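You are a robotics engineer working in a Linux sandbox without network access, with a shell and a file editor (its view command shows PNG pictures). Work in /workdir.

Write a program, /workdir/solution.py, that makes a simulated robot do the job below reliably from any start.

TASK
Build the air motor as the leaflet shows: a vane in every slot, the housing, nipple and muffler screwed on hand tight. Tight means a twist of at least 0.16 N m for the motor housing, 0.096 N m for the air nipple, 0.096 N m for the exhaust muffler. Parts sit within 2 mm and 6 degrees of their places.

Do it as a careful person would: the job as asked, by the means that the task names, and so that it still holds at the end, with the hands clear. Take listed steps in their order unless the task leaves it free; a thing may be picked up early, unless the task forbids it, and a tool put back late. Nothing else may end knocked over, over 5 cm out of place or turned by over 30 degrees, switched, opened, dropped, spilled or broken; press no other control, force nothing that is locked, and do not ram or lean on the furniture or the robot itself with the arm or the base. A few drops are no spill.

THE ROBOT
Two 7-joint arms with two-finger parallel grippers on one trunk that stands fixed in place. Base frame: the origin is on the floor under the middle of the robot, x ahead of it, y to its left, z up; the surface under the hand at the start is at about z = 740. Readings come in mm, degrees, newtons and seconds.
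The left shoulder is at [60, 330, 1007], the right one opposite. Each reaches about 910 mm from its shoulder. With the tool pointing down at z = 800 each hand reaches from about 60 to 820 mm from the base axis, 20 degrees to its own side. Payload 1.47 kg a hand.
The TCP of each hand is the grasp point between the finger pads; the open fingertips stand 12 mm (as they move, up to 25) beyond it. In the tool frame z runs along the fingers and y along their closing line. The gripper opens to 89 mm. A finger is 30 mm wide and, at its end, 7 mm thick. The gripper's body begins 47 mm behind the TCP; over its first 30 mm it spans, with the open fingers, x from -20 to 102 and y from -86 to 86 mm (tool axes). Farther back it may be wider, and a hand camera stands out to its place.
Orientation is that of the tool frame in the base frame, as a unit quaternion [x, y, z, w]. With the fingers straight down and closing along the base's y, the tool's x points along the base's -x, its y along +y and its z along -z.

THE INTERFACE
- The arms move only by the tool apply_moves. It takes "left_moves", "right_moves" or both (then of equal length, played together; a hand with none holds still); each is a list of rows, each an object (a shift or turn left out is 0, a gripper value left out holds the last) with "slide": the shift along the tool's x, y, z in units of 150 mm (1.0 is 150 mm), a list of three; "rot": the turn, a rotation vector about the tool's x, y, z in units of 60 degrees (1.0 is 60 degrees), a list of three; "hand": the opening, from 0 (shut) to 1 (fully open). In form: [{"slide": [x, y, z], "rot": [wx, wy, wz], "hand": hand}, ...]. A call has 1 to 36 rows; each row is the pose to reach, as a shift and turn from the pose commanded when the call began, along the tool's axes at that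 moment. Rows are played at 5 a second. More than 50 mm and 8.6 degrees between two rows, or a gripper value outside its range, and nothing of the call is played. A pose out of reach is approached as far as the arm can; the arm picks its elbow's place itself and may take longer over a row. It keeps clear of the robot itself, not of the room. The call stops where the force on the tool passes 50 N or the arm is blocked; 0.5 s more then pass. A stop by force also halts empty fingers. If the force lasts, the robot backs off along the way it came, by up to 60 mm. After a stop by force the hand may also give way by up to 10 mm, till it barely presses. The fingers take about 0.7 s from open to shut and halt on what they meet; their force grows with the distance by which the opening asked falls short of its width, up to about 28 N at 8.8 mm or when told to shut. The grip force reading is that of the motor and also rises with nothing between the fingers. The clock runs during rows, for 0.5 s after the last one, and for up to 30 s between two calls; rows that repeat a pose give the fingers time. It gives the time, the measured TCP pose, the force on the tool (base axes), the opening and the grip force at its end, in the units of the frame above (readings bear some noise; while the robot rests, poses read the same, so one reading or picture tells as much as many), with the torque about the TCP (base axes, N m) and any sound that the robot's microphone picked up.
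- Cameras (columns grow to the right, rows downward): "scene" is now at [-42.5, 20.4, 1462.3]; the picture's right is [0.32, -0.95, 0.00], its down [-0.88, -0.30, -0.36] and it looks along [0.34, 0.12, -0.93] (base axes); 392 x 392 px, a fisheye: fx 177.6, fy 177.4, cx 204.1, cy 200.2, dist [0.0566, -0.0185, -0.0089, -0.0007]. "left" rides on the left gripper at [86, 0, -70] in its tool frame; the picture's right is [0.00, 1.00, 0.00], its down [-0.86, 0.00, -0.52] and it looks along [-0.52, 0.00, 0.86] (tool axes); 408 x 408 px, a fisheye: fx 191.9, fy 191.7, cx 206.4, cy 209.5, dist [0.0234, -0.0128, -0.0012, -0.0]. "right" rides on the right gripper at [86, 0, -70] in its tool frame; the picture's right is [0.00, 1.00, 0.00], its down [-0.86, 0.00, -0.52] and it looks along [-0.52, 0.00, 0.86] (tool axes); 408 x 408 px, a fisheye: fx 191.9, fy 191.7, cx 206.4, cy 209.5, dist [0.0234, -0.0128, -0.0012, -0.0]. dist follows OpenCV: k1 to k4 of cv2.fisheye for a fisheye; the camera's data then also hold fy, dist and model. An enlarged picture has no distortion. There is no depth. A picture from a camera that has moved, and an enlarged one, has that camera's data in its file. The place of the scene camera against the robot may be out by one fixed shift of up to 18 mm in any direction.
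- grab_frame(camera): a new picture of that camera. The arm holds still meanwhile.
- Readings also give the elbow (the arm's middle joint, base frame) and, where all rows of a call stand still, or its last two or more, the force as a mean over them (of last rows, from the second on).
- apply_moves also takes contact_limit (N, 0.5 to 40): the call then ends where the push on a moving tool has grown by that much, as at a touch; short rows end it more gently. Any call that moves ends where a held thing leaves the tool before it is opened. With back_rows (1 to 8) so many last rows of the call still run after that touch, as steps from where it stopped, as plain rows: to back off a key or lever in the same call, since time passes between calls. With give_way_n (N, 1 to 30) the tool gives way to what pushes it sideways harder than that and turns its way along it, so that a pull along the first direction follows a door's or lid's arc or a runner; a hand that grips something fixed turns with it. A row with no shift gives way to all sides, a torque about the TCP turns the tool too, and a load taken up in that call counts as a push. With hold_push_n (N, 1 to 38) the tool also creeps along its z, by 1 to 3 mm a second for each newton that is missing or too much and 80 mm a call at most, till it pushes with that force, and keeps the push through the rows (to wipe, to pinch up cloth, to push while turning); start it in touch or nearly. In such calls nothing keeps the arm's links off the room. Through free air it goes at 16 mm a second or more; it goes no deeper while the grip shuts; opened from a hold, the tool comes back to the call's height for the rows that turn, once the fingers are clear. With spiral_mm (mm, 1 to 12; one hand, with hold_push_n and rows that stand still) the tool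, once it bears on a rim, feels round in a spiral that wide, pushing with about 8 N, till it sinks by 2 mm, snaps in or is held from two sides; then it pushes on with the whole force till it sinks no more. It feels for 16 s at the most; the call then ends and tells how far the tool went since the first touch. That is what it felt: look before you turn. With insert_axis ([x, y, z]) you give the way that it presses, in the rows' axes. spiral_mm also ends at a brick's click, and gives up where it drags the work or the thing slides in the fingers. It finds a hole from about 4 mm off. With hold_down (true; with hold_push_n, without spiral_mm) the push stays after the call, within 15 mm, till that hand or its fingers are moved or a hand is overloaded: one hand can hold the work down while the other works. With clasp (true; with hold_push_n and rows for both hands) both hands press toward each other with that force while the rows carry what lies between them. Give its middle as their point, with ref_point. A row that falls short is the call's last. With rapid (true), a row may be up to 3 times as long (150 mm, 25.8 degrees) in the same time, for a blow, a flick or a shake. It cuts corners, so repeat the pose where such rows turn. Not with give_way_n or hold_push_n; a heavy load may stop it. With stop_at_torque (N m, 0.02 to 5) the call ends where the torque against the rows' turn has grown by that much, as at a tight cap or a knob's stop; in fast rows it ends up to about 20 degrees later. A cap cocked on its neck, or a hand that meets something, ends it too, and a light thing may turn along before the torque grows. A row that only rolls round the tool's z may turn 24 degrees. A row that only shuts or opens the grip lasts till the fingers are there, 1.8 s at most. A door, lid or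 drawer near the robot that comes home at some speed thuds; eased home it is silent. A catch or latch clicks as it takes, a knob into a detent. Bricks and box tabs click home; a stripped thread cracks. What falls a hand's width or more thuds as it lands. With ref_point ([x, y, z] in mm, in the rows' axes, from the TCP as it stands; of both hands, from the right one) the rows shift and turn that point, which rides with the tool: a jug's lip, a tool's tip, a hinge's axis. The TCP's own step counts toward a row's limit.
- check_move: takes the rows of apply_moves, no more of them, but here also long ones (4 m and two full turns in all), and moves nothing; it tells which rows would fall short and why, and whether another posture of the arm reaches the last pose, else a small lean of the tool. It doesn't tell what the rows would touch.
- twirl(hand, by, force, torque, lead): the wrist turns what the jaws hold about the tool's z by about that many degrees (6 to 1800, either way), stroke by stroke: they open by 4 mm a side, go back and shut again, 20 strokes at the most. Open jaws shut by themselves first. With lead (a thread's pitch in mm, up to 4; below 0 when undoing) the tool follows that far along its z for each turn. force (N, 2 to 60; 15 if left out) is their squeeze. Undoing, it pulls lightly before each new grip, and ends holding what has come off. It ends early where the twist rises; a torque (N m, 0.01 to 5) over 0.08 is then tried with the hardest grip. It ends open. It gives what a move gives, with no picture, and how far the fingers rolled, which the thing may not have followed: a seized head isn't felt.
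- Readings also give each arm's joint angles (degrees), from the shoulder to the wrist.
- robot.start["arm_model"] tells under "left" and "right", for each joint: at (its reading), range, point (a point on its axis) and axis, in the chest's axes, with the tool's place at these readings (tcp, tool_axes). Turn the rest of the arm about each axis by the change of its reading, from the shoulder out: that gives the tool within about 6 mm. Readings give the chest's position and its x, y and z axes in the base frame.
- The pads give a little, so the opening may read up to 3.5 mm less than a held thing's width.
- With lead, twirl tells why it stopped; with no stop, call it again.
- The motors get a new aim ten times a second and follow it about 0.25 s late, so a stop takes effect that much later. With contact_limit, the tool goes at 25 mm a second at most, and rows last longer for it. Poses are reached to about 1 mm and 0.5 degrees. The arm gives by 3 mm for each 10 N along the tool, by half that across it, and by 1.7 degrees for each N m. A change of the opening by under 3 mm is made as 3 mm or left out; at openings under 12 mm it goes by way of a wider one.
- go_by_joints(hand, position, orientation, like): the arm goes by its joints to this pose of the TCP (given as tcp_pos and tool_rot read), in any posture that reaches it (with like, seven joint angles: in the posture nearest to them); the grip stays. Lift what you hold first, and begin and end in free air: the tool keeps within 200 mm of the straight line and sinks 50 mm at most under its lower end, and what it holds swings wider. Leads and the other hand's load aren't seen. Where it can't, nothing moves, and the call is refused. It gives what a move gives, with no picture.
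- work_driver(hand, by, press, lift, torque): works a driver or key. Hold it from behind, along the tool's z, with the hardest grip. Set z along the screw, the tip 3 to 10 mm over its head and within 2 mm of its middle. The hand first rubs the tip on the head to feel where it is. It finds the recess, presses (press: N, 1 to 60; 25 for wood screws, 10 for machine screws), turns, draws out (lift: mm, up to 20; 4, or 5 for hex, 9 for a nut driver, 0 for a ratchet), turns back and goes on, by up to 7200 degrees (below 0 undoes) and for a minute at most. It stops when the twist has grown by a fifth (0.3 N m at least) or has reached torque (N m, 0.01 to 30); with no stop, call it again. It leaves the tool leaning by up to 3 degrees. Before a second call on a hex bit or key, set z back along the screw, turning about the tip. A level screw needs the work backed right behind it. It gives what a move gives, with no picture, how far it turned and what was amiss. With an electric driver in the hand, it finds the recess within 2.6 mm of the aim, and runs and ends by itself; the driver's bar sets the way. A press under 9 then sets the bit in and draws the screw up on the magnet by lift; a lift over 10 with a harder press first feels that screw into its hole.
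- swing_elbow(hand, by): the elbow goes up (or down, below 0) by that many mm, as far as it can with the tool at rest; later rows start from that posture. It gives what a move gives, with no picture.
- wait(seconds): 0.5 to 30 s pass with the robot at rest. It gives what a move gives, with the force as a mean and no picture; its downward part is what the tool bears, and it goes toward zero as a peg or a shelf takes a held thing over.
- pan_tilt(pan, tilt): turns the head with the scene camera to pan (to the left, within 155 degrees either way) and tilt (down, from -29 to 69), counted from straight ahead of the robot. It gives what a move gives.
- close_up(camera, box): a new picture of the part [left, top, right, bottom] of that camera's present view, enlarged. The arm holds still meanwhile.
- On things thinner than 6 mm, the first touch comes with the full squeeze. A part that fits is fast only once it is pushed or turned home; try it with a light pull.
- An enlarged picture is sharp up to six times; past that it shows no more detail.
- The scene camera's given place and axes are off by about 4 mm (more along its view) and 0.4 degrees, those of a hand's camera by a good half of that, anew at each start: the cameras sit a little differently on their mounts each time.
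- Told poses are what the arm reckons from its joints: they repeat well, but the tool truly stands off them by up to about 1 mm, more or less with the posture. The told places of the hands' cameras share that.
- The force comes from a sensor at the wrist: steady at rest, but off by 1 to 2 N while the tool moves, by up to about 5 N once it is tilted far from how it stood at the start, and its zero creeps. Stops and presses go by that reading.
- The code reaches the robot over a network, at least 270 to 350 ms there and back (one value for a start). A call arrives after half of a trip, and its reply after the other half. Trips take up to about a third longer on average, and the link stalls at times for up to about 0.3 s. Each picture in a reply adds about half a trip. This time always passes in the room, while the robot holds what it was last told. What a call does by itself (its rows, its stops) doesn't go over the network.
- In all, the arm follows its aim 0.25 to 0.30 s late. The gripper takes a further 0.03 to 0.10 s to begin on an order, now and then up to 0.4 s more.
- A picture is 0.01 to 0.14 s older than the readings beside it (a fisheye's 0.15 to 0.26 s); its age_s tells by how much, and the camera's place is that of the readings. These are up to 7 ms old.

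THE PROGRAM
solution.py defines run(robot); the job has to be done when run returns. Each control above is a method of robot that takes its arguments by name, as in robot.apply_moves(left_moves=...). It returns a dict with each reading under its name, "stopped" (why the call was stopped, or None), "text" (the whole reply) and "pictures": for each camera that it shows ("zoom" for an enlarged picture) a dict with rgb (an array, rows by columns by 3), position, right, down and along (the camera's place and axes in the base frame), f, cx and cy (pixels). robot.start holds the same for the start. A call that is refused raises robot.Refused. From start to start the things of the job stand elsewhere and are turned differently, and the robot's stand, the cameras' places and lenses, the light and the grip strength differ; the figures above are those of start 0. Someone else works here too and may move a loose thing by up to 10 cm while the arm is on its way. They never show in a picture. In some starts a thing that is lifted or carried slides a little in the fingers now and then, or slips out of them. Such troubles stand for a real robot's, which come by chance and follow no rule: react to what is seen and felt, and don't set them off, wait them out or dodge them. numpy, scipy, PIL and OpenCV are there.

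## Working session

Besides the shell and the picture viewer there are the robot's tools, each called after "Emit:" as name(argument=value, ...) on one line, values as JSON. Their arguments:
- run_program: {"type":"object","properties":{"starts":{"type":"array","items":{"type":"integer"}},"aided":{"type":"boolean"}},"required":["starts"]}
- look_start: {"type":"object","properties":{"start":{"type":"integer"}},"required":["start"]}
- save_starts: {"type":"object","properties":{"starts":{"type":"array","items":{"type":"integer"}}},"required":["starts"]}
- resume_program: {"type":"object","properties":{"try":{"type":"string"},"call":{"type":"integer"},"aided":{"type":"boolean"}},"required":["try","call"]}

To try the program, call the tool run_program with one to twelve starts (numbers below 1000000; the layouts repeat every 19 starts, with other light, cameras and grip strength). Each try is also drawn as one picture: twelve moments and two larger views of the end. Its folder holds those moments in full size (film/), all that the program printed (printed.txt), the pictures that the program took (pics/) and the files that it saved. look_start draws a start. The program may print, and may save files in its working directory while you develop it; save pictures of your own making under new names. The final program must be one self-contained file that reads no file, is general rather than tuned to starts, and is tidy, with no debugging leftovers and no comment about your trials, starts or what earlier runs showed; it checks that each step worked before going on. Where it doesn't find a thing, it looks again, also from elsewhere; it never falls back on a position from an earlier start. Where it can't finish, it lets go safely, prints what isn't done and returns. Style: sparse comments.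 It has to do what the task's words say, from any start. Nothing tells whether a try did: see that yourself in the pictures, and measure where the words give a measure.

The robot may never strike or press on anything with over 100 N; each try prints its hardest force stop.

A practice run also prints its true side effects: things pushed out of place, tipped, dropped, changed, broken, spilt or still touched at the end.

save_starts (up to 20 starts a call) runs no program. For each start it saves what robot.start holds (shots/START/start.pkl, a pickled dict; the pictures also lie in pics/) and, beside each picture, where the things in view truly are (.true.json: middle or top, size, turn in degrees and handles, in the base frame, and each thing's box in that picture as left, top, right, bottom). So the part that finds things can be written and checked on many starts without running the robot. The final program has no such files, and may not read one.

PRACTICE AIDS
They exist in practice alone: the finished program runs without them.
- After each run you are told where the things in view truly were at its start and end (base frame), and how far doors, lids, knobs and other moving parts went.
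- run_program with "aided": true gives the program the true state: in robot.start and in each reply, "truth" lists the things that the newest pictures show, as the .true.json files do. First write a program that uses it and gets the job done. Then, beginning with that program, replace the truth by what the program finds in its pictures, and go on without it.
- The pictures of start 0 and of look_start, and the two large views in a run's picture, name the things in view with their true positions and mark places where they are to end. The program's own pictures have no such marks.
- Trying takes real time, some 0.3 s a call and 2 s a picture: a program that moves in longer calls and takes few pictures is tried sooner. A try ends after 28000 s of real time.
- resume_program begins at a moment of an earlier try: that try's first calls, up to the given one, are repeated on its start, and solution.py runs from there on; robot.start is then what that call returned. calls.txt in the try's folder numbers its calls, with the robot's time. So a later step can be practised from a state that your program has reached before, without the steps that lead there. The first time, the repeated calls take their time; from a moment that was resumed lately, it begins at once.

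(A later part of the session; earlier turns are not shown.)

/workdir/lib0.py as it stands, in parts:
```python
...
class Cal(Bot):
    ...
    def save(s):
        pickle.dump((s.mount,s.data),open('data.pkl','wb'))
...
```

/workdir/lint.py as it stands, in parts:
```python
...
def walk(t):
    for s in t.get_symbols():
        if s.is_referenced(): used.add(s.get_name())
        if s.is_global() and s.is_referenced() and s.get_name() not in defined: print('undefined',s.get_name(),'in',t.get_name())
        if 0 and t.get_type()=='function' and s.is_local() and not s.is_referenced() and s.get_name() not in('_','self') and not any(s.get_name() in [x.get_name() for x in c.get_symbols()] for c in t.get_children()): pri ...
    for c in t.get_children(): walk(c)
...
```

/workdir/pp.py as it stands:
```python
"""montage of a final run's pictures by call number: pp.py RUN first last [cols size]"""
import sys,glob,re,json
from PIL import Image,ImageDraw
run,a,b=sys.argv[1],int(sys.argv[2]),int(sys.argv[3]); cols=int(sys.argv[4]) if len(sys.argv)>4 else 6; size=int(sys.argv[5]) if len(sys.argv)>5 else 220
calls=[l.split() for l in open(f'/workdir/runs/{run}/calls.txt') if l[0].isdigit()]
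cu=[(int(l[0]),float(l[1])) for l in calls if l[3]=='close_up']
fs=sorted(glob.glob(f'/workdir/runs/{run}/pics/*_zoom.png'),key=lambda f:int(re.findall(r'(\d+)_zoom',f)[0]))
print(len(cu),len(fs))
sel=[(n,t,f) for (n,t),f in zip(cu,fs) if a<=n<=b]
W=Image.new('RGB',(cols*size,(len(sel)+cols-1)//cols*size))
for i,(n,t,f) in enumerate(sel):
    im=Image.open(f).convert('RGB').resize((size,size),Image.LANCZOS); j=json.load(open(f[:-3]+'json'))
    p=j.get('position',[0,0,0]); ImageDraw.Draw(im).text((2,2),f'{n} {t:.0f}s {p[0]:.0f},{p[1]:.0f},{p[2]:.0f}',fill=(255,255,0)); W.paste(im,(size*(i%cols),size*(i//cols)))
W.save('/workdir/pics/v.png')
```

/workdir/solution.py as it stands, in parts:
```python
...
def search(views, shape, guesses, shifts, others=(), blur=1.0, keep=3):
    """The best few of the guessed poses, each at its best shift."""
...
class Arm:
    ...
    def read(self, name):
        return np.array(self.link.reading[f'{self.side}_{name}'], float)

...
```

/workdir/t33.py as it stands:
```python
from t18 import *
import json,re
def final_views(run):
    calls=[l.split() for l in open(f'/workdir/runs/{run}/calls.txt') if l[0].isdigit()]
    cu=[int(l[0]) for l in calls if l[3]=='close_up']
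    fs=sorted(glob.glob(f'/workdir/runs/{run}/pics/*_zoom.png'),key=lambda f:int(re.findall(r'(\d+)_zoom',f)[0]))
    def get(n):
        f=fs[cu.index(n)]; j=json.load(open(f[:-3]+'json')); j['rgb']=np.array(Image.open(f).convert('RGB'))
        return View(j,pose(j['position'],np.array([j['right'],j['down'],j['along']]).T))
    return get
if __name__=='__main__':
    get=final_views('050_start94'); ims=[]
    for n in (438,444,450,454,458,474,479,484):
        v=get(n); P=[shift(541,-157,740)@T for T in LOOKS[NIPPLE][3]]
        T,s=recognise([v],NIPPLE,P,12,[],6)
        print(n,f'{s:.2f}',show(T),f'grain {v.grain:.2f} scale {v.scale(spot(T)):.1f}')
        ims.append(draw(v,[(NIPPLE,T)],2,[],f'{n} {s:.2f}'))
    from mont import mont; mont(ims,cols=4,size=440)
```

View /workdir/pics/v.png

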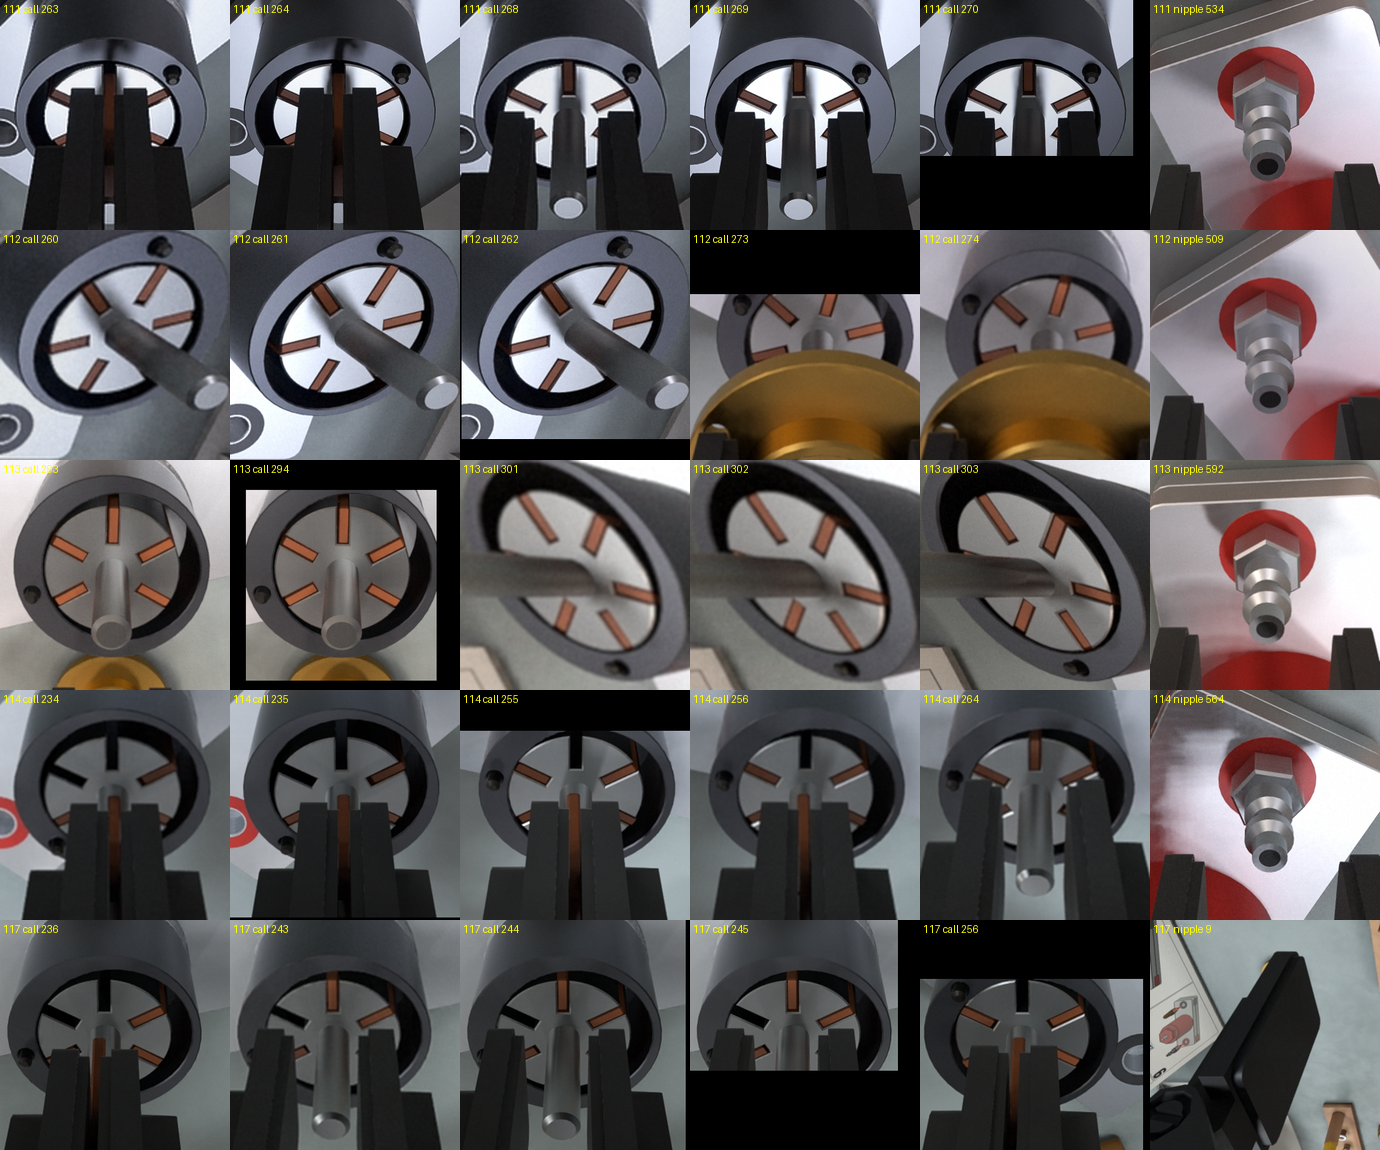

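```bash
cd /workdir && python3 pp.py 056_start117 256 700 10 150 && cp pics/v.png pics/v117.png && python3 pp.py 056_start113 590 1005 12 125 && cp pics/v.png pics/v113.png
```

```text
160 160
246 246
```

View /workdir/pics/v117.png

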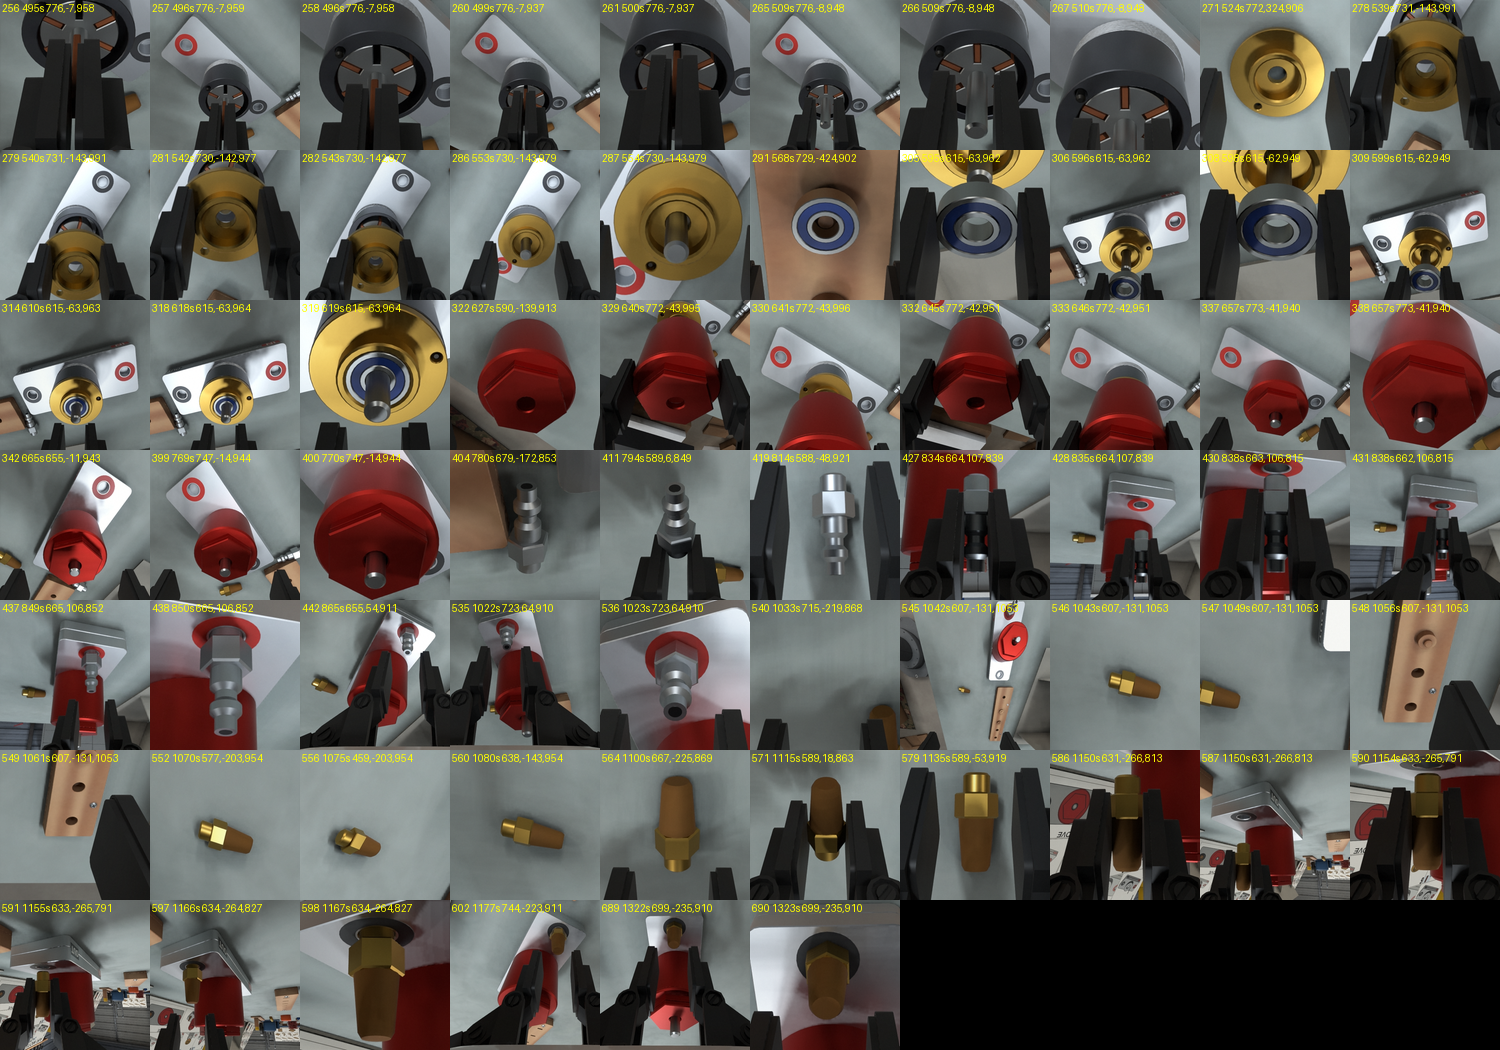

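View /workdir/pics/v113.png

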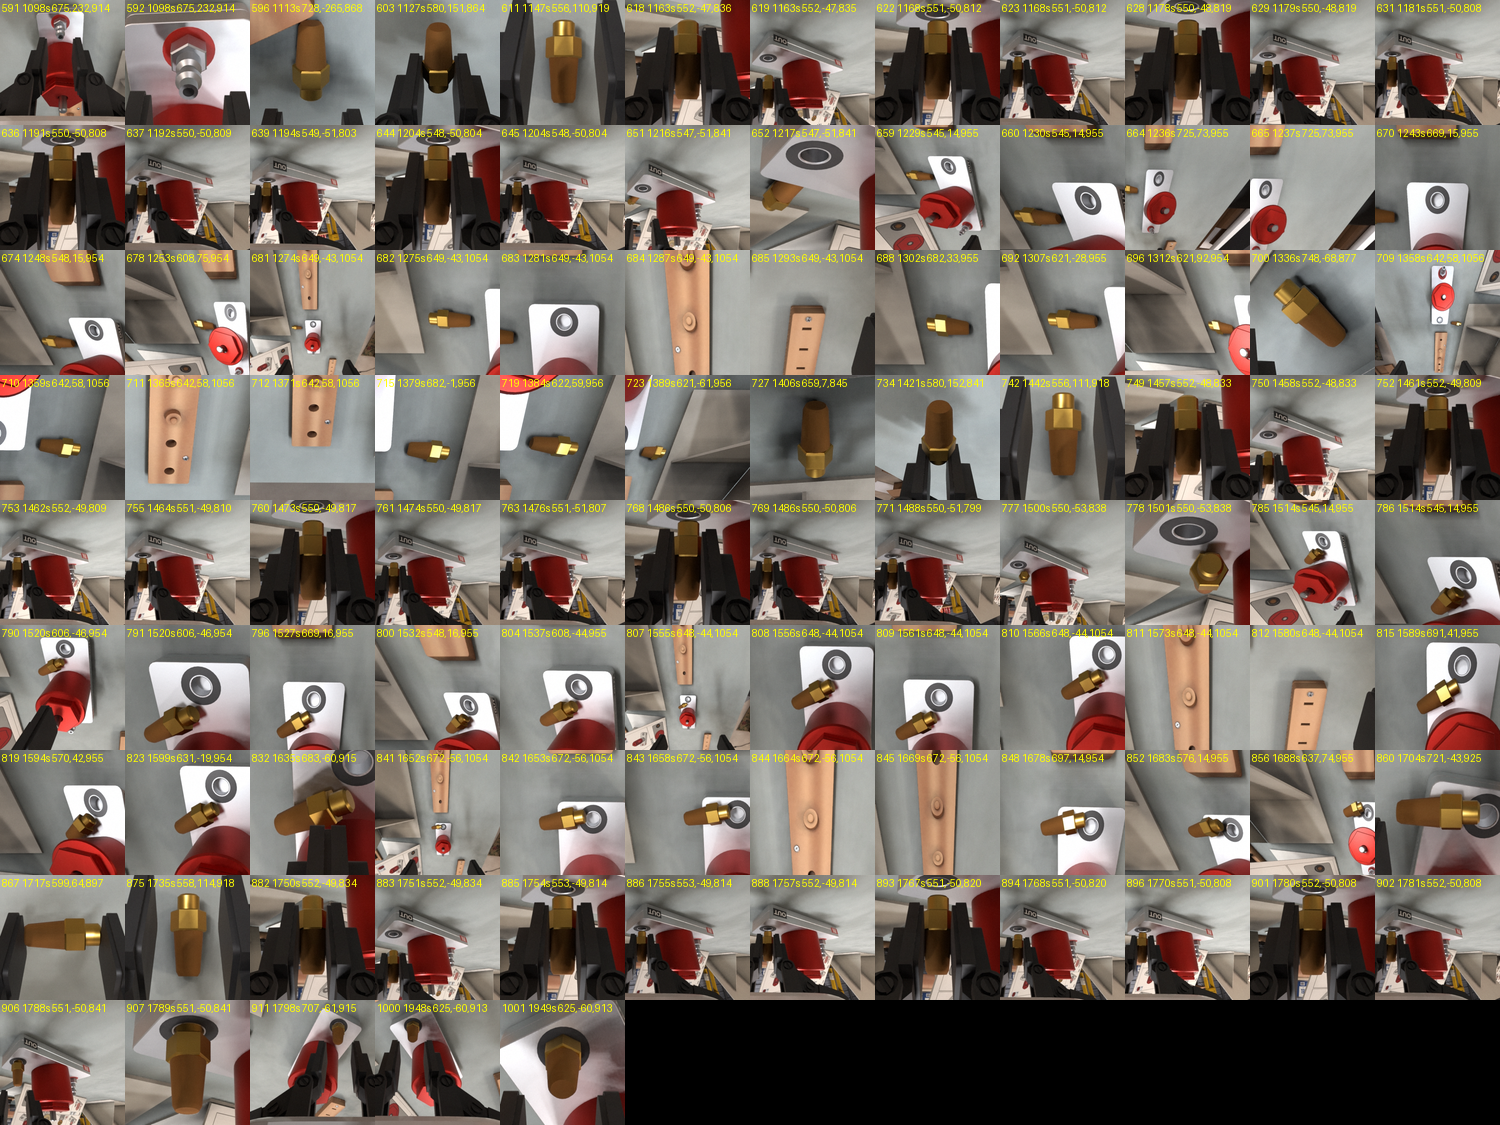

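```bash
cd /workdir && cmp solution.py old/final_056.py && cmp solution.py runs/056_start120/solution.py; python3 - <<'E'
import ast,re
src=open('solution.py').read(); tree=ast.parse(src)
for f in ast.walk(tree):
    if isinstance(f,ast.FunctionDef):
        st={n.id for n in ast.walk(f) if isinstance(n,ast.Name) and isinstance(n.ctx,ast.Store)}|{a.arg for a in f.args.args}
        ld={n.id for n in ast.walk(f) if isinstance(n,ast.Name) and isinstance(n.ctx,ast.Load)}
        u=st-ld-{'_','self'}
        if u: print('unused in',f.name,u)
print([l.strip() for l in src.split('\n') if re.search(r'\b(open\(|print\(|pickle|truth|sleep|import )',l)])
print([l.strip() for l in src.split('\n') if '#' in l and '-----' not in l])
print(src.count('\n'),max(map(len,src.split('\n'))))
E
cat > t44.py <<'E'
"""searches after the survey: overviews taken from high up"""
from t33 import *
for s in range(111,121):
    run=f'056_start{s}'; get=final_views(run)
    calls=[(int(l.split()[0]),float(l.split()[1])) for l in open(f'runs/{run}/calls.txt') if l[0].isdigit() and 'close_up' in l]
    out=[]
    for n,t in calls:
        v=get(n)
        if v.camera[2,3]>1030 and v.size/2/v.f>0.5 and t>20: out.append(f'{n}@{t:.0f}s')
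    print(s,out)
E
python3 t44.py
```

```text
['import math', 'from collections import Counter, namedtuple', 'from contextlib import suppress', 'from functools import cached_property, lru_cache, reduce', 'from itertools import chain, product', 'import cv2', 'import numpy as np', 'from scipy.spatial.transform import Rotation', "print(f'Not done: {name} and all after it ({trouble}).')", "print('The air motor is built.')"]
["# Heights above the manifold's foot; its x axis points to the dowel pin and the red IN port.", '# How each thing shows up from afar: its colour, the level and size of that patch, and its poses about the patch.', '# How a part may lie after a fall: its greatest lean, the step between leans, and its turns about its own axis.', '# The score from which a fit is believed; the nipple is nearly as grey as the bench.', '# A low grasp has so little to hold that the fingertips go down till they touch what the part lies on.', '# Upright parts: the height of the fingertips on the part, its width there, and the opening to come down with.', '# Round parts that have fallen over: where along them they can be gripped, and their width there.', '# Heights on the base: of the first look, of the rims that are met, of letting go (as planned and at most) and of the seat.', '# The leans at which a fallen part may be put down, the best first.', "# The opening with which the fingertips bear on a part's top.", '# How the shut fingers are set on a part to drag it: their lean, and how far off its middle.', '# Meeting the rotor early, the vane must have slid down in the fingers.', '# The stands are entered with a margin, which a part that lies against one shows to be free.', "# The part's place and final height, the fingertips' height, the width gripped, the longest stroke and the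 twist to reach."]
1952 130
111 ['11@22s', '13@29s', '18@36s', '20@38s', '28@52s', '34@63s', '83@159s']
112 ['11@26s', '13@32s', '18@39s', '20@42s', '21@43s', '37@75s', '41@85s', '43@88s']
113 ['12@23s', '17@32s', '19@34s', '20@35s', '38@71s', '43@82s', '74@147s', '681@1274s', '709@1358s', '807@1555s', '841@1652s', '845@1669s']
114 ['12@26s', '17@34s', '19@36s', '21@41s', '36@66s', '41@78s', '280@534s', '353@674s']
115 ['12@24s', '17@31s', '19@33s', '20@34s', '26@47s', '32@60s', '101@194s', '578@1120s']
116 ['12@26s', '17@34s', '19@36s', '20@37s', '25@48s', '26@51s', '29@58s']
117 ['11@24s', '13@30s', '18@39s', '20@41s', '21@42s', '23@46s', '24@48s', '25@50s', '28@56s', '35@72s', '545@1042s']
118 ['12@24s', '17@32s', '19@34s', '21@39s', '24@45s', '29@56s', '415@770s']
119 ['12@24s', '17@32s', '19@34s', '20@35s', '37@70s', '43@83s', '84@164s']
120 ['10@20s', '12@26s', '17@34s', '19@36s', '26@49s', '28@51s', '33@63s', '88@169s']
```

```bash
cd /workdir && cat > t45.py <<'E'
from t33 import *
from PIL import ImageDraw
E=[(111,83),(113,74),(114,280),(114,353),(115,101),(115,578),(118,415),(119,84),(120,88)]
S=160; W=Image.new('RGB',(9*S,len(E)*S))
for i,(s,k) in enumerate(E):
    run=f'056_start{s}'; get=final_views(run)
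    calls=[int(l.split()[0]) for l in open(f'runs/{run}/calls.txt') if l[0].isdigit() and 'close_up' in l]; j=calls.index(k)
    for c,n in enumerate(calls[j-5:j+4]):
        im=Image.fromarray(get(n).rgb).resize((S,S),Image.LANCZOS); ImageDraw.Draw(im).text((3,3),f'{s} {n}',fill=(255,255,0)); W.paste(im,(c*S,i*S))
W.save('pics/v.png')
E
python3 t45.py
```

```text
(no output)
```

View /workdir/pics/v.png

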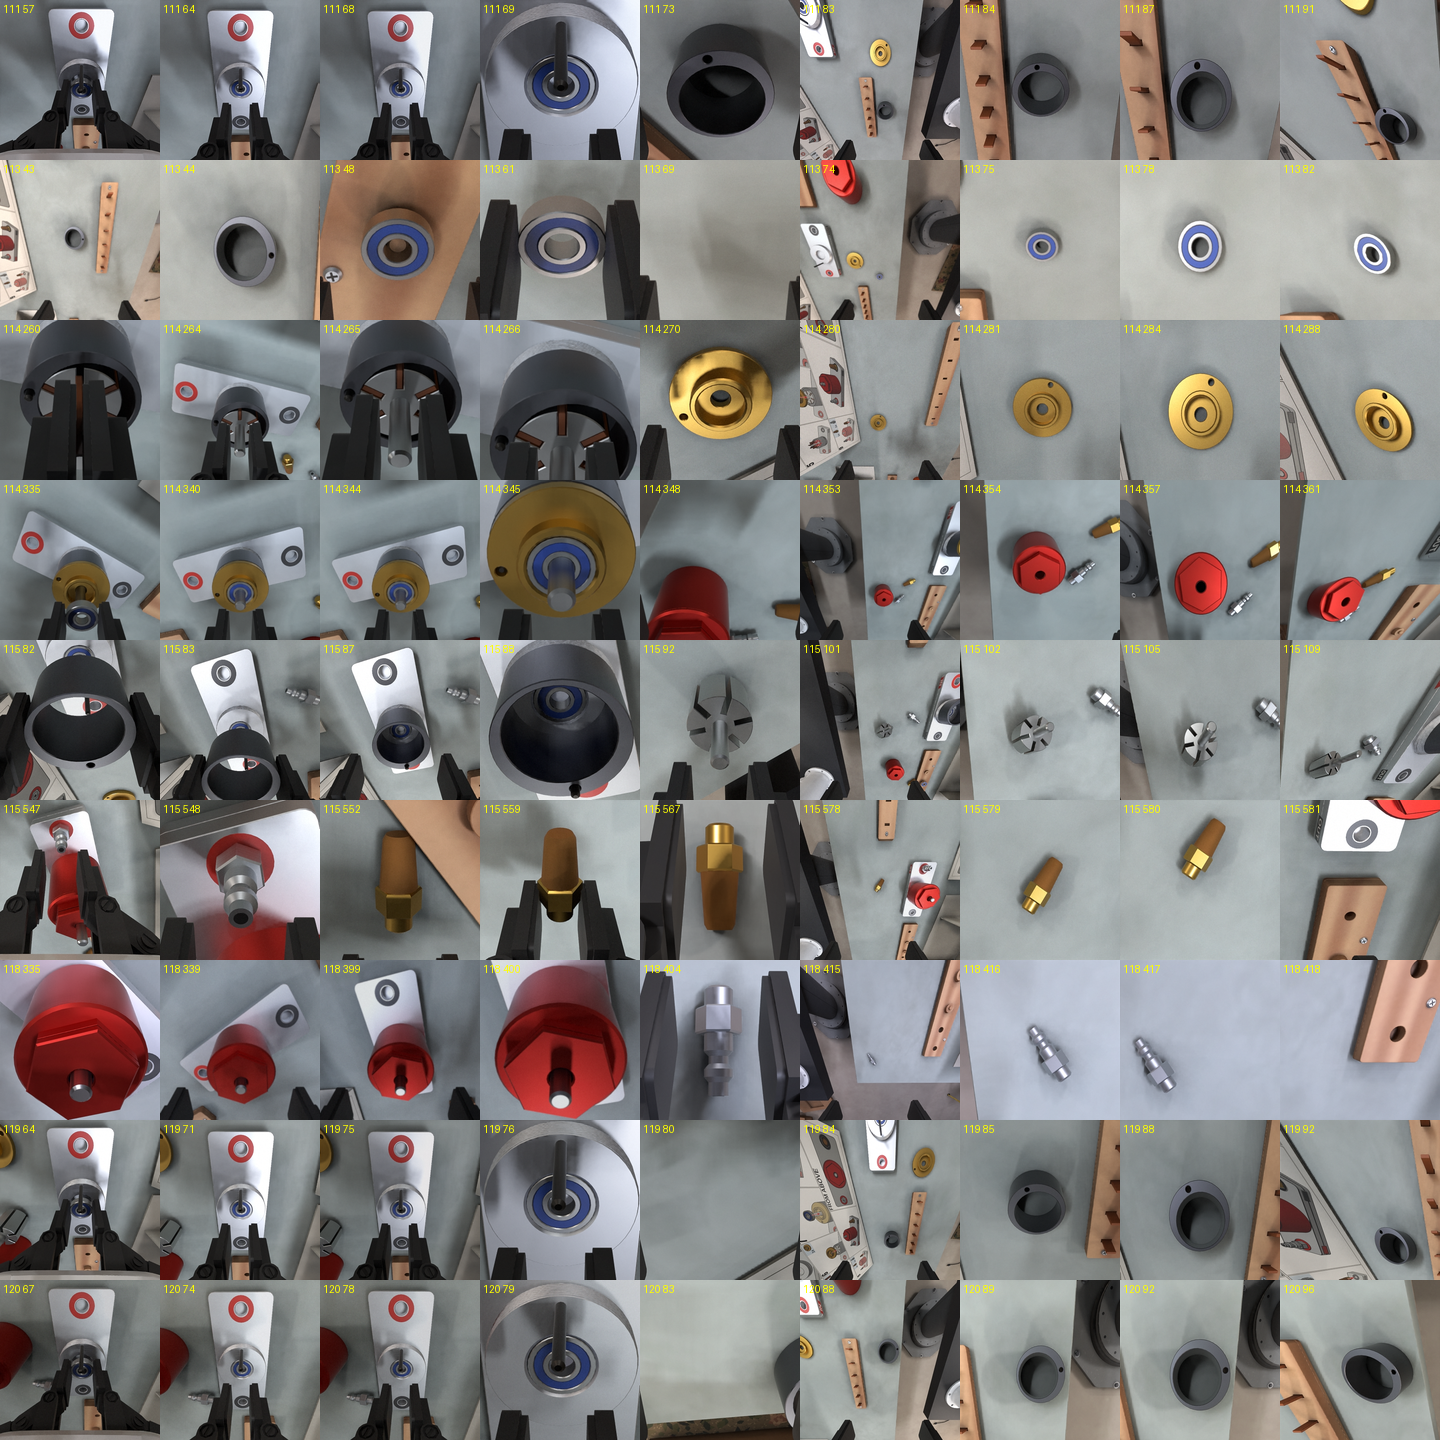

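Emit:
run_program(starts=[121,122,123,124,125,126,127,128,129])

```text
start 121: the program ran to its end; ended at 1634 s after 837 calls; force stops 0; side effects: none; picture: runs/057_start121/film.png
truly, at the start (base frame, mm): motor bearing middle [630.0, -83.0, 768.0], turned -90.0 degrees; motor bearing middle [630.0, -139.0, 768.0], turned -90.0 degrees; cylinder liner middle [484.0, 209.0, 758.0], turned 22.0 degrees; slotted rotor middle [520.0, -127.0, 780.0], turned -143.0 degrees; rotor vane middle [510.0, 465.0, 762.0], turned 0.0 degrees; rotor vane middle [510.0, 429.0, 762.0], turned 0.0 degrees; rotor vane middle [510.0, 393.0, 762.0], turned 0.0 degrees; rotor vane middle [510.0, 357.0, 762.0], turned 0.0 degrees; rotor vane middle [510.0, 321.0, 762.0], turned 0.0 degrees; rotor vane middle [510.0, 285.0, 762.0], turned 0.0 degrees; end plate middle [608.0, 387.0, 747.0], turned 147.0 degrees; motor housing middle [520.0, -19.0, 774.0], turned -11.0 degrees; air nipple middle [520.0, 54.0, 748.0], turned -61.0 degrees; exhaust muffler middle [424.0, 110.0, 748.0], turned -148.0 degrees; motor manifold middle [620.0, 130.0, 777.0], turned -90.0 degrees; fuse leaflet middle [826.0, -90.0, 873.0], turned 90.0 degrees
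truly, at the end (base frame, mm): motor bearing middle [620.0, 130.0, 770.0], turned -90.0 degrees; motor bearing middle [620.0, 130.0, 820.0], turned -46.0 degrees; cylinder liner middle [619.0, 131.0, 792.0], turned -91.0 degrees; slotted rotor middle [620.0, 130.0, 806.0], turned -75.0 degrees; end plate middle [620.0, 131.0, 817.0], turned -90.0 degrees; motor housing middle [620.0, 131.0, 797.0], turned -12.0 degrees; air nipple middle [620.0, 197.0, 775.0], turned 30.0 degrees; exhaust muffler middle [620.0, 65.0, 774.0], turned 106.0 degrees
The air motor is built.

start 122: the program ran to its end; ended at 1312 s after 567 calls; force stops 0; side effects: none; picture: runs/057_start122/film.png
truly, at the start (base frame, mm): motor bearing middle [530.0, -183.0, 768.0], turned -90.0 degrees; motor bearing middle [530.0, -239.0, 768.0], turned -90.0 degrees; cylinder liner middle [400.0, 82.0, 758.0], turned 161.0 degrees; slotted rotor middle [463.0, -401.0, 780.0], turned -23.0 degrees; rotor vane middle [410.0, 365.0, 762.0], turned 0.0 degrees; rotor vane middle [410.0, 329.0, 762.0], turned 0.0 degrees; end plate middle [524.0, 392.0, 747.0], turned -101.0 degrees; motor housing middle [357.0, -31.0, 774.0], turned -127.0 degrees; air nipple middle [358.0, -123.0, 748.0], turned -52.0 degrees; exhaust muffler middle [414.0, -228.0, 748.0], turned -55.0 degrees; fuse leaflet middle [726.0, -190.0, 873.0], turned 90.0 degrees; motor manifold middle [520.0, 30.0, 777.0], turned -90.0 degrees
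truly, at the end (base frame, mm): motor bearing middle [519.0, 30.0, 770.0], turned -89.0 degrees; motor bearing middle [519.0, 30.0, 820.0], turned -44.0 degrees; cylinder liner middle [519.0, 31.0, 792.0], turned -91.0 degrees; slotted rotor middle [519.0, 30.0, 806.0], turned 15.0 degrees; rotor vane middle [509.0, 20.0, 792.0], turned -135.0 degrees; rotor vane middle [529.0, 41.0, 792.0], turned 46.0 degrees; end plate middle [519.0, 31.0, 817.0], turned -90.0 degrees; motor housing middle [519.0, 30.0, 797.0], turned 67.0 degrees; air nipple middle [317.0, -198.0, 748.0], turned -54.0 degrees; exhaust muffler middle [414.0, -228.0, 748.0], turned -55.0 degrees; filter lid middle [395.0, 700.0, 754.0], turned -90.0 degrees; oil dipstick middle [535.0, 682.0, 785.0], turned -90.0 degrees; acorn nut middle [465.0, 735.0, 750.0], turned -90.0 degrees; filter element middle [395.0, 780.0, 751.0], turned -90.0 degrees; acorn nut middle [465.0, 785.0, 750.0], turned -90.0 degrees
Not done: putting on the nipple and all after it (the left arm fell short of its aim).

start 123: the program ran to its end; ended at 1111 s after 612 calls; force stops 0; side effects: none; picture: runs/057_start123/film.png
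truly, at the start (base frame, mm): motor bearing middle [630.0, -283.0, 768.0], turned -90.0 degrees; motor bearing middle [630.0, -339.0, 768.0], turned -90.0 degrees; cylinder liner middle [443.0, -133.0, 758.0], turned 24.0 degrees; slotted rotor middle [528.0, -15.0, 780.0], turned -84.0 degrees; rotor vane middle [510.0, 265.0, 762.0], turned 0.0 degrees; rotor vane middle [510.0, 229.0, 762.0], turned 0.0 degrees; rotor vane middle [510.0, 193.0, 762.0], turned 0.0 degrees; rotor vane middle [510.0, 157.0, 762.0], turned 0.0 degrees; rotor vane middle [510.0, 121.0, 762.0], turned 0.0 degrees; rotor vane middle [510.0, 85.0, 762.0], turned 0.0 degrees; end plate middle [585.0, 191.0, 747.0], turned -4.0 degrees; motor housing middle [492.0, -434.0, 774.0], turned -136.0 degrees; air nipple middle [538.0, -305.0, 748.0], turned -164.0 degrees; exhaust muffler middle [680.0, -346.0, 748.0], turned -125.0 degrees; motor manifold middle [620.0, -70.0, 777.0], turned -90.0 degrees
truly, at the end (base frame, mm): motor bearing middle [619.0, -70.0, 770.0], turned 90.0 degrees; motor bearing middle [619.0, -70.0, 820.0], turned -89.0 degrees; cylinder liner middle [620.0, -70.0, 792.0], turned -88.0 degrees; slotted rotor middle [619.0, -70.0, 806.0], turned 59.0 degrees; end plate middle [619.0, -70.0, 817.0], turned -90.0 degrees; motor housing middle [619.0, -70.0, 797.0], turned -113.0 degrees; air nipple middle [619.0, -4.0, 775.0], turned 63.0 degrees; exhaust muffler middle [619.0, -136.0, 774.0], turned 120.0 degrees; filter lid middle [495.0, 600.0, 754.0], turned -90.0 degrees; filter element middle [495.0, 680.0, 751.0], turned -90.0 degrees; acorn nut middle [565.0, 635.0, 750.0], turned -90.0 degrees; oil dipstick middle [635.0, 582.0, 785.0], turned -90.0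 degrees; acorn nut middle [565.0, 685.0, 750.0], turned -90.0 degrees
The air motor is built.

start 124: the program ran to its end; ended at 1237 s after 678 calls; force stops 0; side effects: none; picture: runs/057_start124/film.png
truly, at the start (base frame, mm): motor bearing middle [680.0, -83.0, 768.0], turned -90.0 degrees; motor bearing middle [680.0, -139.0, 768.0], turned -90.0 degrees; cylinder liner middle [572.0, 70.0, 758.0], turned 46.0 degrees; slotted rotor middle [624.0, -232.0, 778.0], turned 22.0 degrees; rotor vane middle [560.0, 465.0, 762.0], turned 0.0 degrees; rotor vane middle [560.0, 429.0, 762.0], turned 0.0 degrees; rotor vane middle [560.0, 393.0, 762.0], turned 0.0 degrees; rotor vane middle [560.0, 357.0, 762.0], turned 0.0 degrees; rotor vane middle [560.0, 321.0, 762.0], turned 0.0 degrees; rotor vane middle [560.0, 285.0, 762.0], turned 0.0 degrees; end plate middle [483.0, 190.0, 747.0], turned -170.0 degrees; motor housing middle [492.0, -141.0, 774.0], turned -80.0 degrees; air nipple middle [603.0, -123.0, 748.0], turned -63.0 degrees; exhaust muffler middle [581.0, -35.0, 748.0], turned -51.0 degrees; motor manifold middle [670.0, 130.0, 777.0], turned -90.0 degrees
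truly, at the end (base frame, mm): motor bearing middle [670.0, 131.0, 770.0], turned 76.0 degrees; motor bearing middle [670.0, 130.0, 820.0], turned -72.0 degrees; cylinder liner middle [670.0, 130.0, 792.0], turned -90.0 degrees; slotted rotor middle [670.0, 131.0, 806.0], turned 15.0 degrees; end plate middle [670.0, 130.0, 817.0], turned -90.0 degrees; motor housing middle [670.0, 130.0, 797.0], turned 124.0 degrees; air nipple middle [670.0, 196.0, 775.0], turned 35.0 degrees; exhaust muffler middle [670.0, 64.0, 774.0], turned 162.0 degrees
The air motor is built.

start 125: the program ran to its end; ended at 1337 s after 725 calls; force stops 0; side effects: none; picture: runs/057_start125/film.png
truly, at the start (base frame, mm): motor bearing middle [580.0, -133.0, 768.0], turned -90.0 degrees; motor bearing middle [580.0, -189.0, 768.0], turned -90.0 degrees; cylinder liner middle [373.0, 310.0, 758.0], turned -142.0 degrees; slotted rotor middle [464.0, -292.0, 780.0], turned 69.0 degrees; rotor vane middle [460.0, 415.0, 762.0], turned 0.0 degrees; rotor vane middle [460.0, 379.0, 762.0], turned 0.0 degrees; rotor vane middle [460.0, 343.0, 762.0], turned 0.0 degrees; rotor vane middle [460.0, 307.0, 762.0], turned 0.0 degrees; rotor vane middle [460.0, 271.0, 762.0], turned 0.0 degrees; rotor vane middle [460.0, 235.0, 762.0], turned 0.0 degrees; end plate middle [631.0, 251.0, 747.0], turned 96.0 degrees; motor housing middle [409.0, 80.0, 774.0], turned -23.0 degrees; air nipple middle [499.0, 30.0, 748.0], turned -95.0 degrees; exhaust muffler middle [415.0, -99.0, 748.0], turned 32.0 degrees; motor manifold middle [570.0, 80.0, 777.0], turned -90.0 degrees; fuse leaflet middle [776.0, -140.0, 873.0], turned 90.0 degrees
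truly, at the end (base frame, mm): motor bearing middle [569.0, 80.0, 770.0], turned -92.0 degrees; motor bearing middle [568.0, 80.0, 820.0], turned -32.0 degrees; cylinder liner middle [568.0, 80.0, 792.0], turned -91.0 degrees; slotted rotor middle [568.0, 80.0, 806.0], turned -119.0 degrees; end plate middle [568.0, 80.0, 817.0], turned -91.0 degrees; motor housing middle [569.0, 80.0, 797.0], turned 33.0 degrees; air nipple middle [570.0, 146.0, 775.0], turned 35.0 degrees; exhaust muffler middle [568.0, 14.0, 774.0], turned 167.0 degrees; filter lid middle [445.0, 750.0, 754.0], turned -90.0 degrees; oil dipstick middle [585.0, 732.0, 785.0], turned -90.0 degrees
The air motor is built.

start 126: the program ran to its end; ended at 1255 s after 683 calls; force stops 0; side effects: none; picture: runs/057_start126/film.png
truly, at the start (base frame, mm): motor bearing middle [530.0, -233.0, 768.0], turned -90.0 degrees; motor bearing middle [530.0, -289.0, 768.0], turned -90.0 degrees; cylinder liner middle [424.0, 29.0, 758.0], turned 91.0 degrees; slotted rotor middle [414.0, -119.0, 780.0], turned 90.0 degrees; rotor vane middle [410.0, 315.0, 762.0], turned 0.0 degrees; rotor vane middle [410.0, 279.0, 762.0], turned 0.0 degrees; rotor vane middle [410.0, 243.0, 762.0], turned 0.0 degrees; rotor vane middle [410.0, 207.0, 762.0], turned 0.0 degrees; rotor vane middle [410.0, 171.0, 762.0], turned 0.0 degrees; rotor vane middle [410.0, 135.0, 762.0], turned 0.0 degrees; end plate middle [382.0, 384.0, 747.0], turned 131.0 degrees; motor housing middle [349.0, -372.0, 774.0], turned 118.0 degrees; air nipple middle [435.0, -459.0, 748.0], turned -67.0 degrees; exhaust muffler middle [377.0, -272.0, 748.0], turned 89.0 degrees; motor manifold middle [520.0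, -20.0, 777.0], turned -90.0 degrees; motor leaflet middle [750.0, 250.0, 873.0], turned -97.0 degrees
truly, at the end (base frame, mm): motor bearing middle [519.0, -21.0, 770.0], turned -91.0 degrees; motor bearing middle [519.0, -21.0, 820.0], turned -32.0 degrees; cylinder liner middle [519.0, -20.0, 792.0], turned -91.0 degrees; slotted rotor middle [519.0, -21.0, 806.0], turned -59.0 degrees; rotor vane middle [519.0, -6.0, 792.0], turned 90.0 degrees; rotor vane middle [506.0, -28.0, 792.0], turned -150.0 degrees; rotor vane middle [531.0, -14.0, 792.0], turned 31.0 degrees; rotor vane middle [519.0, -35.0, 792.0], turned -90.0 degrees; rotor vane middle [531.0, -28.0, 792.0], turned -29.0 degrees; end plate middle [519.0, -21.0, 817.0], turned -90.0 degrees; motor housing middle [519.0, -21.0, 797.0], turned 123.0 degrees; air nipple middle [520.0, 45.0, 775.0], turned 151.0 degrees; exhaust muffler middle [519.0, -87.0, 774.0], turned 120.0 degrees; filter lid middle [395.0, 650.0, 754.0], turned -90.0 degrees; oil dipstick middle [535.0, 632.0, 785.0], turned -90.0 degrees; acorn nut middle [465.0, 685.0, 750.0], turned -90.0 degrees
The air motor is built.

start 127: the program ran to its end; ended at 1471 s after 769 calls; force stops 0; side effects: none; picture: runs/057_start127/film.png
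truly, at the start (base frame, mm): motor bearing middle [630.0, -183.0, 768.0], turned -90.0 degrees; motor bearing middle [630.0, -239.0, 768.0], turned -90.0 degrees; cylinder liner middle [627.0, 205.0, 758.0], turned -91.0 degrees; slotted rotor middle [485.0, -112.0, 780.0], turned 2.0 degrees; rotor vane middle [510.0, 365.0, 762.0], turned 0.0 degrees; rotor vane middle [510.0, 329.0, 762.0], turned 0.0 degrees; rotor vane middle [510.0, 293.0, 762.0], turned 0.0 degrees; rotor vane middle [510.0, 257.0, 762.0], turned 0.0 degrees; rotor vane middle [510.0, 221.0, 762.0], turned 0.0 degrees; rotor vane middle [510.0, 185.0, 762.0], turned 0.0 degrees; end plate middle [615.0, 395.0, 747.0], turned 74.0 degrees; motor housing middle [493.0, 73.0, 774.0], turned -140.0 degrees; air nipple middle [537.0, -193.0, 748.0], turned -162.0 degrees; exhaust muffler middle [653.0, -420.0, 748.0], turned 143.0 degrees; motor manifold middle [620.0, 30.0, 777.0], turned -90.0 degrees
truly, at the end (base frame, mm): motor bearing middle [599.0, 28.0, 770.0], turned -89.0 degrees; motor bearing middle [599.0, 28.0, 820.0], turned 31.0 degrees; cylinder liner middle [599.0, 28.0, 792.0], turned -89.0 degrees; slotted rotor middle [599.0, 28.0, 806.0], turned 90.0 degrees; end plate middle [599.0, 27.0, 817.0], turned -89.0 degrees; motor housing middle [599.0, 27.0, 797.0], turned 128.0 degrees; air nipple middle [598.0, 93.0, 775.0], turned 33.0 degrees; exhaust muffler middle [600.0, -39.0, 774.0], turned 106.0 degrees; filter lid middle [495.0, 700.0, 754.0], turned -90.0 degrees
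The air motor is built.

start 128: the program ran to its end; ended at 1307 s after 670 calls; force stops 0; side effects: none; picture: runs/057_start128/film.png
truly, at the start (base frame, mm): motor bearing middle [530.0, -133.0, 768.0], turned -90.0 degrees; motor bearing middle [530.0, -189.0, 768.0], turned -90.0 degrees; cylinder liner middle [330.0, 344.0, 758.0], turned -21.0 degrees; slotted rotor middle [476.0, -66.0, 780.0], turned -107.0 degrees; rotor vane middle [410.0, 415.0, 762.0], turned 0.0 degrees; rotor vane middle [410.0, 379.0, 762.0], turned 0.0 degrees; rotor vane middle [410.0, 343.0, 762.0], turned 0.0 degrees; rotor vane middle [410.0, 307.0, 762.0], turned 0.0 degrees; rotor vane middle [410.0, 271.0, 762.0], turned 0.0 degrees; rotor vane middle [410.0, 235.0, 762.0], turned 0.0 degrees; end plate middle [359.0, 481.0, 747.0], turned 91.0 degrees; motor housing middle [382.0, 32.0, 774.0], turned 170.0 degrees; air nipple middle [381.0, -139.0, 748.0], turned 6.0 degrees; exhaust muffler middle [390.0, -73.0, 748.0], turned 122.0 degrees; motor manifold middle [520.0, 80.0, 777.0], turned -90.0 degrees; fuse leaflet middle [726.0, -140.0, 873.0], turned 90.0 degrees
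truly, at the end (base frame, mm): motor bearing middle [521.0, 80.0, 770.0], turned 91.0 degrees; motor bearing middle [521.0, 80.0, 820.0], turned -16.0 degrees; cylinder liner middle [521.0, 80.0, 792.0], turned -89.0 degrees; slotted rotor middle [521.0, 80.0, 806.0], turned -104.0 degrees; end plate middle [521.0, 80.0, 817.0], turned -89.0 degrees; motor housing middle [521.0, 80.0, 797.0], turned 171.0 degrees; air nipple middle [520.0, 146.0, 775.0], turned 63.0 degrees; exhaust muffler middle [523.0, 14.0, 774.0], turned 108.0 degrees; filter lid middle [395.0, 750.0, 754.0], turned -90.0 degrees; oil dipstick middle [535.0, 732.0, 785.0], turned -90.0 degrees; motor leaflet middle [712.0, 372.0, 873.0], turned -82.0 degrees; acorn nut middle [465.0, 785.0, 750.0], turned -90.0 degrees
The air motor is built.

start 129: the program ran to its end; ended at 1418 s after 759 calls; force stops 0; side effects: none; picture: runs/057_start129/film.png
truly, at the start (base frame, mm): motor bearing middle [630.0, -133.0, 768.0], turned -90.0 degrees; motor bearing middle [630.0, -189.0, 768.0], turned -90.0 degrees; cylinder liner middle [569.0, 509.0, 758.0], turned -2.0 degrees; slotted rotor middle [499.0, -6.0, 780.0], turned -41.0 degrees; rotor vane middle [510.0, 415.0, 762.0], turned 0.0 degrees; rotor vane middle [510.0, 379.0, 762.0], turned 0.0 degrees; rotor vane middle [510.0, 343.0, 762.0], turned 0.0 degrees; rotor vane middle [510.0, 307.0, 762.0], turned 0.0 degrees; rotor vane middle [510.0, 271.0, 762.0], turned 0.0 degrees; rotor vane middle [510.0, 235.0, 762.0], turned 0.0 degrees; end plate middle [450.0, 129.0, 747.0], turned -139.0 degrees; motor housing middle [505.0, -270.0, 774.0], turned -179.0 degrees; air nipple middle [566.0,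 -318.0, 748.0], turned 4.0 degrees; exhaust muffler middle [699.0, -145.0, 748.0], turned -3.0 degrees; motor manifold middle [620.0, 80.0, 777.0], turned -90.0 degrees; fuse leaflet middle [826.0, -140.0, 873.0], turned 90.0 degrees
truly, at the end (base frame, mm): motor bearing middle [619.0, 79.0, 770.0], turned 90.0 degrees; motor bearing middle [619.0, 79.0, 820.0], turned -93.0 degrees; cylinder liner middle [619.0, 79.0, 792.0], turned -90.0 degrees; slotted rotor middle [619.0, 79.0, 806.0], turned -44.0 degrees; end plate middle [619.0, 79.0, 817.0], turned -90.0 degrees; motor housing middle [619.0, 79.0, 797.0], turned -172.0 degrees; air nipple middle [619.0, 145.0, 775.0], turned 60.0 degrees; exhaust muffler middle [619.0, 13.0, 774.0], turned -51.0 degrees; filter lid middle [495.0, 750.0, 754.0], turned -90.0 degrees
The air motor is built.
```

```bash
cd /workdir; python3 pp.py 057_start122 380 567 10 150; awk '$1>=425 && $1<=510{printf "%s:%d:%s ",$1,$2,substr($4,1,2)}' runs/057_start122/calls.txt
```

```text
135 135
425:826:ap 426:830:go 427:833:go 428:840:ap 429:842:ap 430:847:ap 431:852:go 432:854:go 433:855:ap 434:864:ap 435:866:ap 436:871:ap 437:878:go 438:880:go 439:886:ap 440:888:ap 441:893:ap 442:897:go 443:899:go 444:901:ap 445:908:ap 446:911:ap 447:911:cl 448:913:ap 449:919:ap 450:922:ap 451:922:cl 452:923:cl 453:937:cl 454:947:cl 455:960:cl 456:973:cl 457:987:ap 458:989:ap 459:989:cl 460:990:ap 461:992:ap 462:993:ap 463:994:cl 464:995:ap 465:997:ap 466:998:ap 467:999:cl 468:1022:ap 469:1027:ap 470:1029:ap 471:1033:ap 472:1038:go 473:1040:go 474:1047:ap 475:1048:ap 476:1052:ap 477:1057:go 478:1059:go 479:1061:ap 480:1067:ap 481:1068:ap 482:1070:ap 483:1071:sw 484:1077:ap 485:1079:go 486:1081:go 487:1086:ap 488:1088:ap 489:1090:ap 490:1091:sw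 491:1097:ap 492:1099:go 493:1101:go 494:1102:ap 495:1109:ap 496:1110:ap 497:1112:ap 498:1113:sw 499:1119:ap 500:1121:go 501:1123:go 502:1129:ap 503:1130:ap 504:1132:ap 505:1133:sw 506:1139:ap 507:1141:go 508:1143:go 509:1145:ap 510:1151:ap 
```

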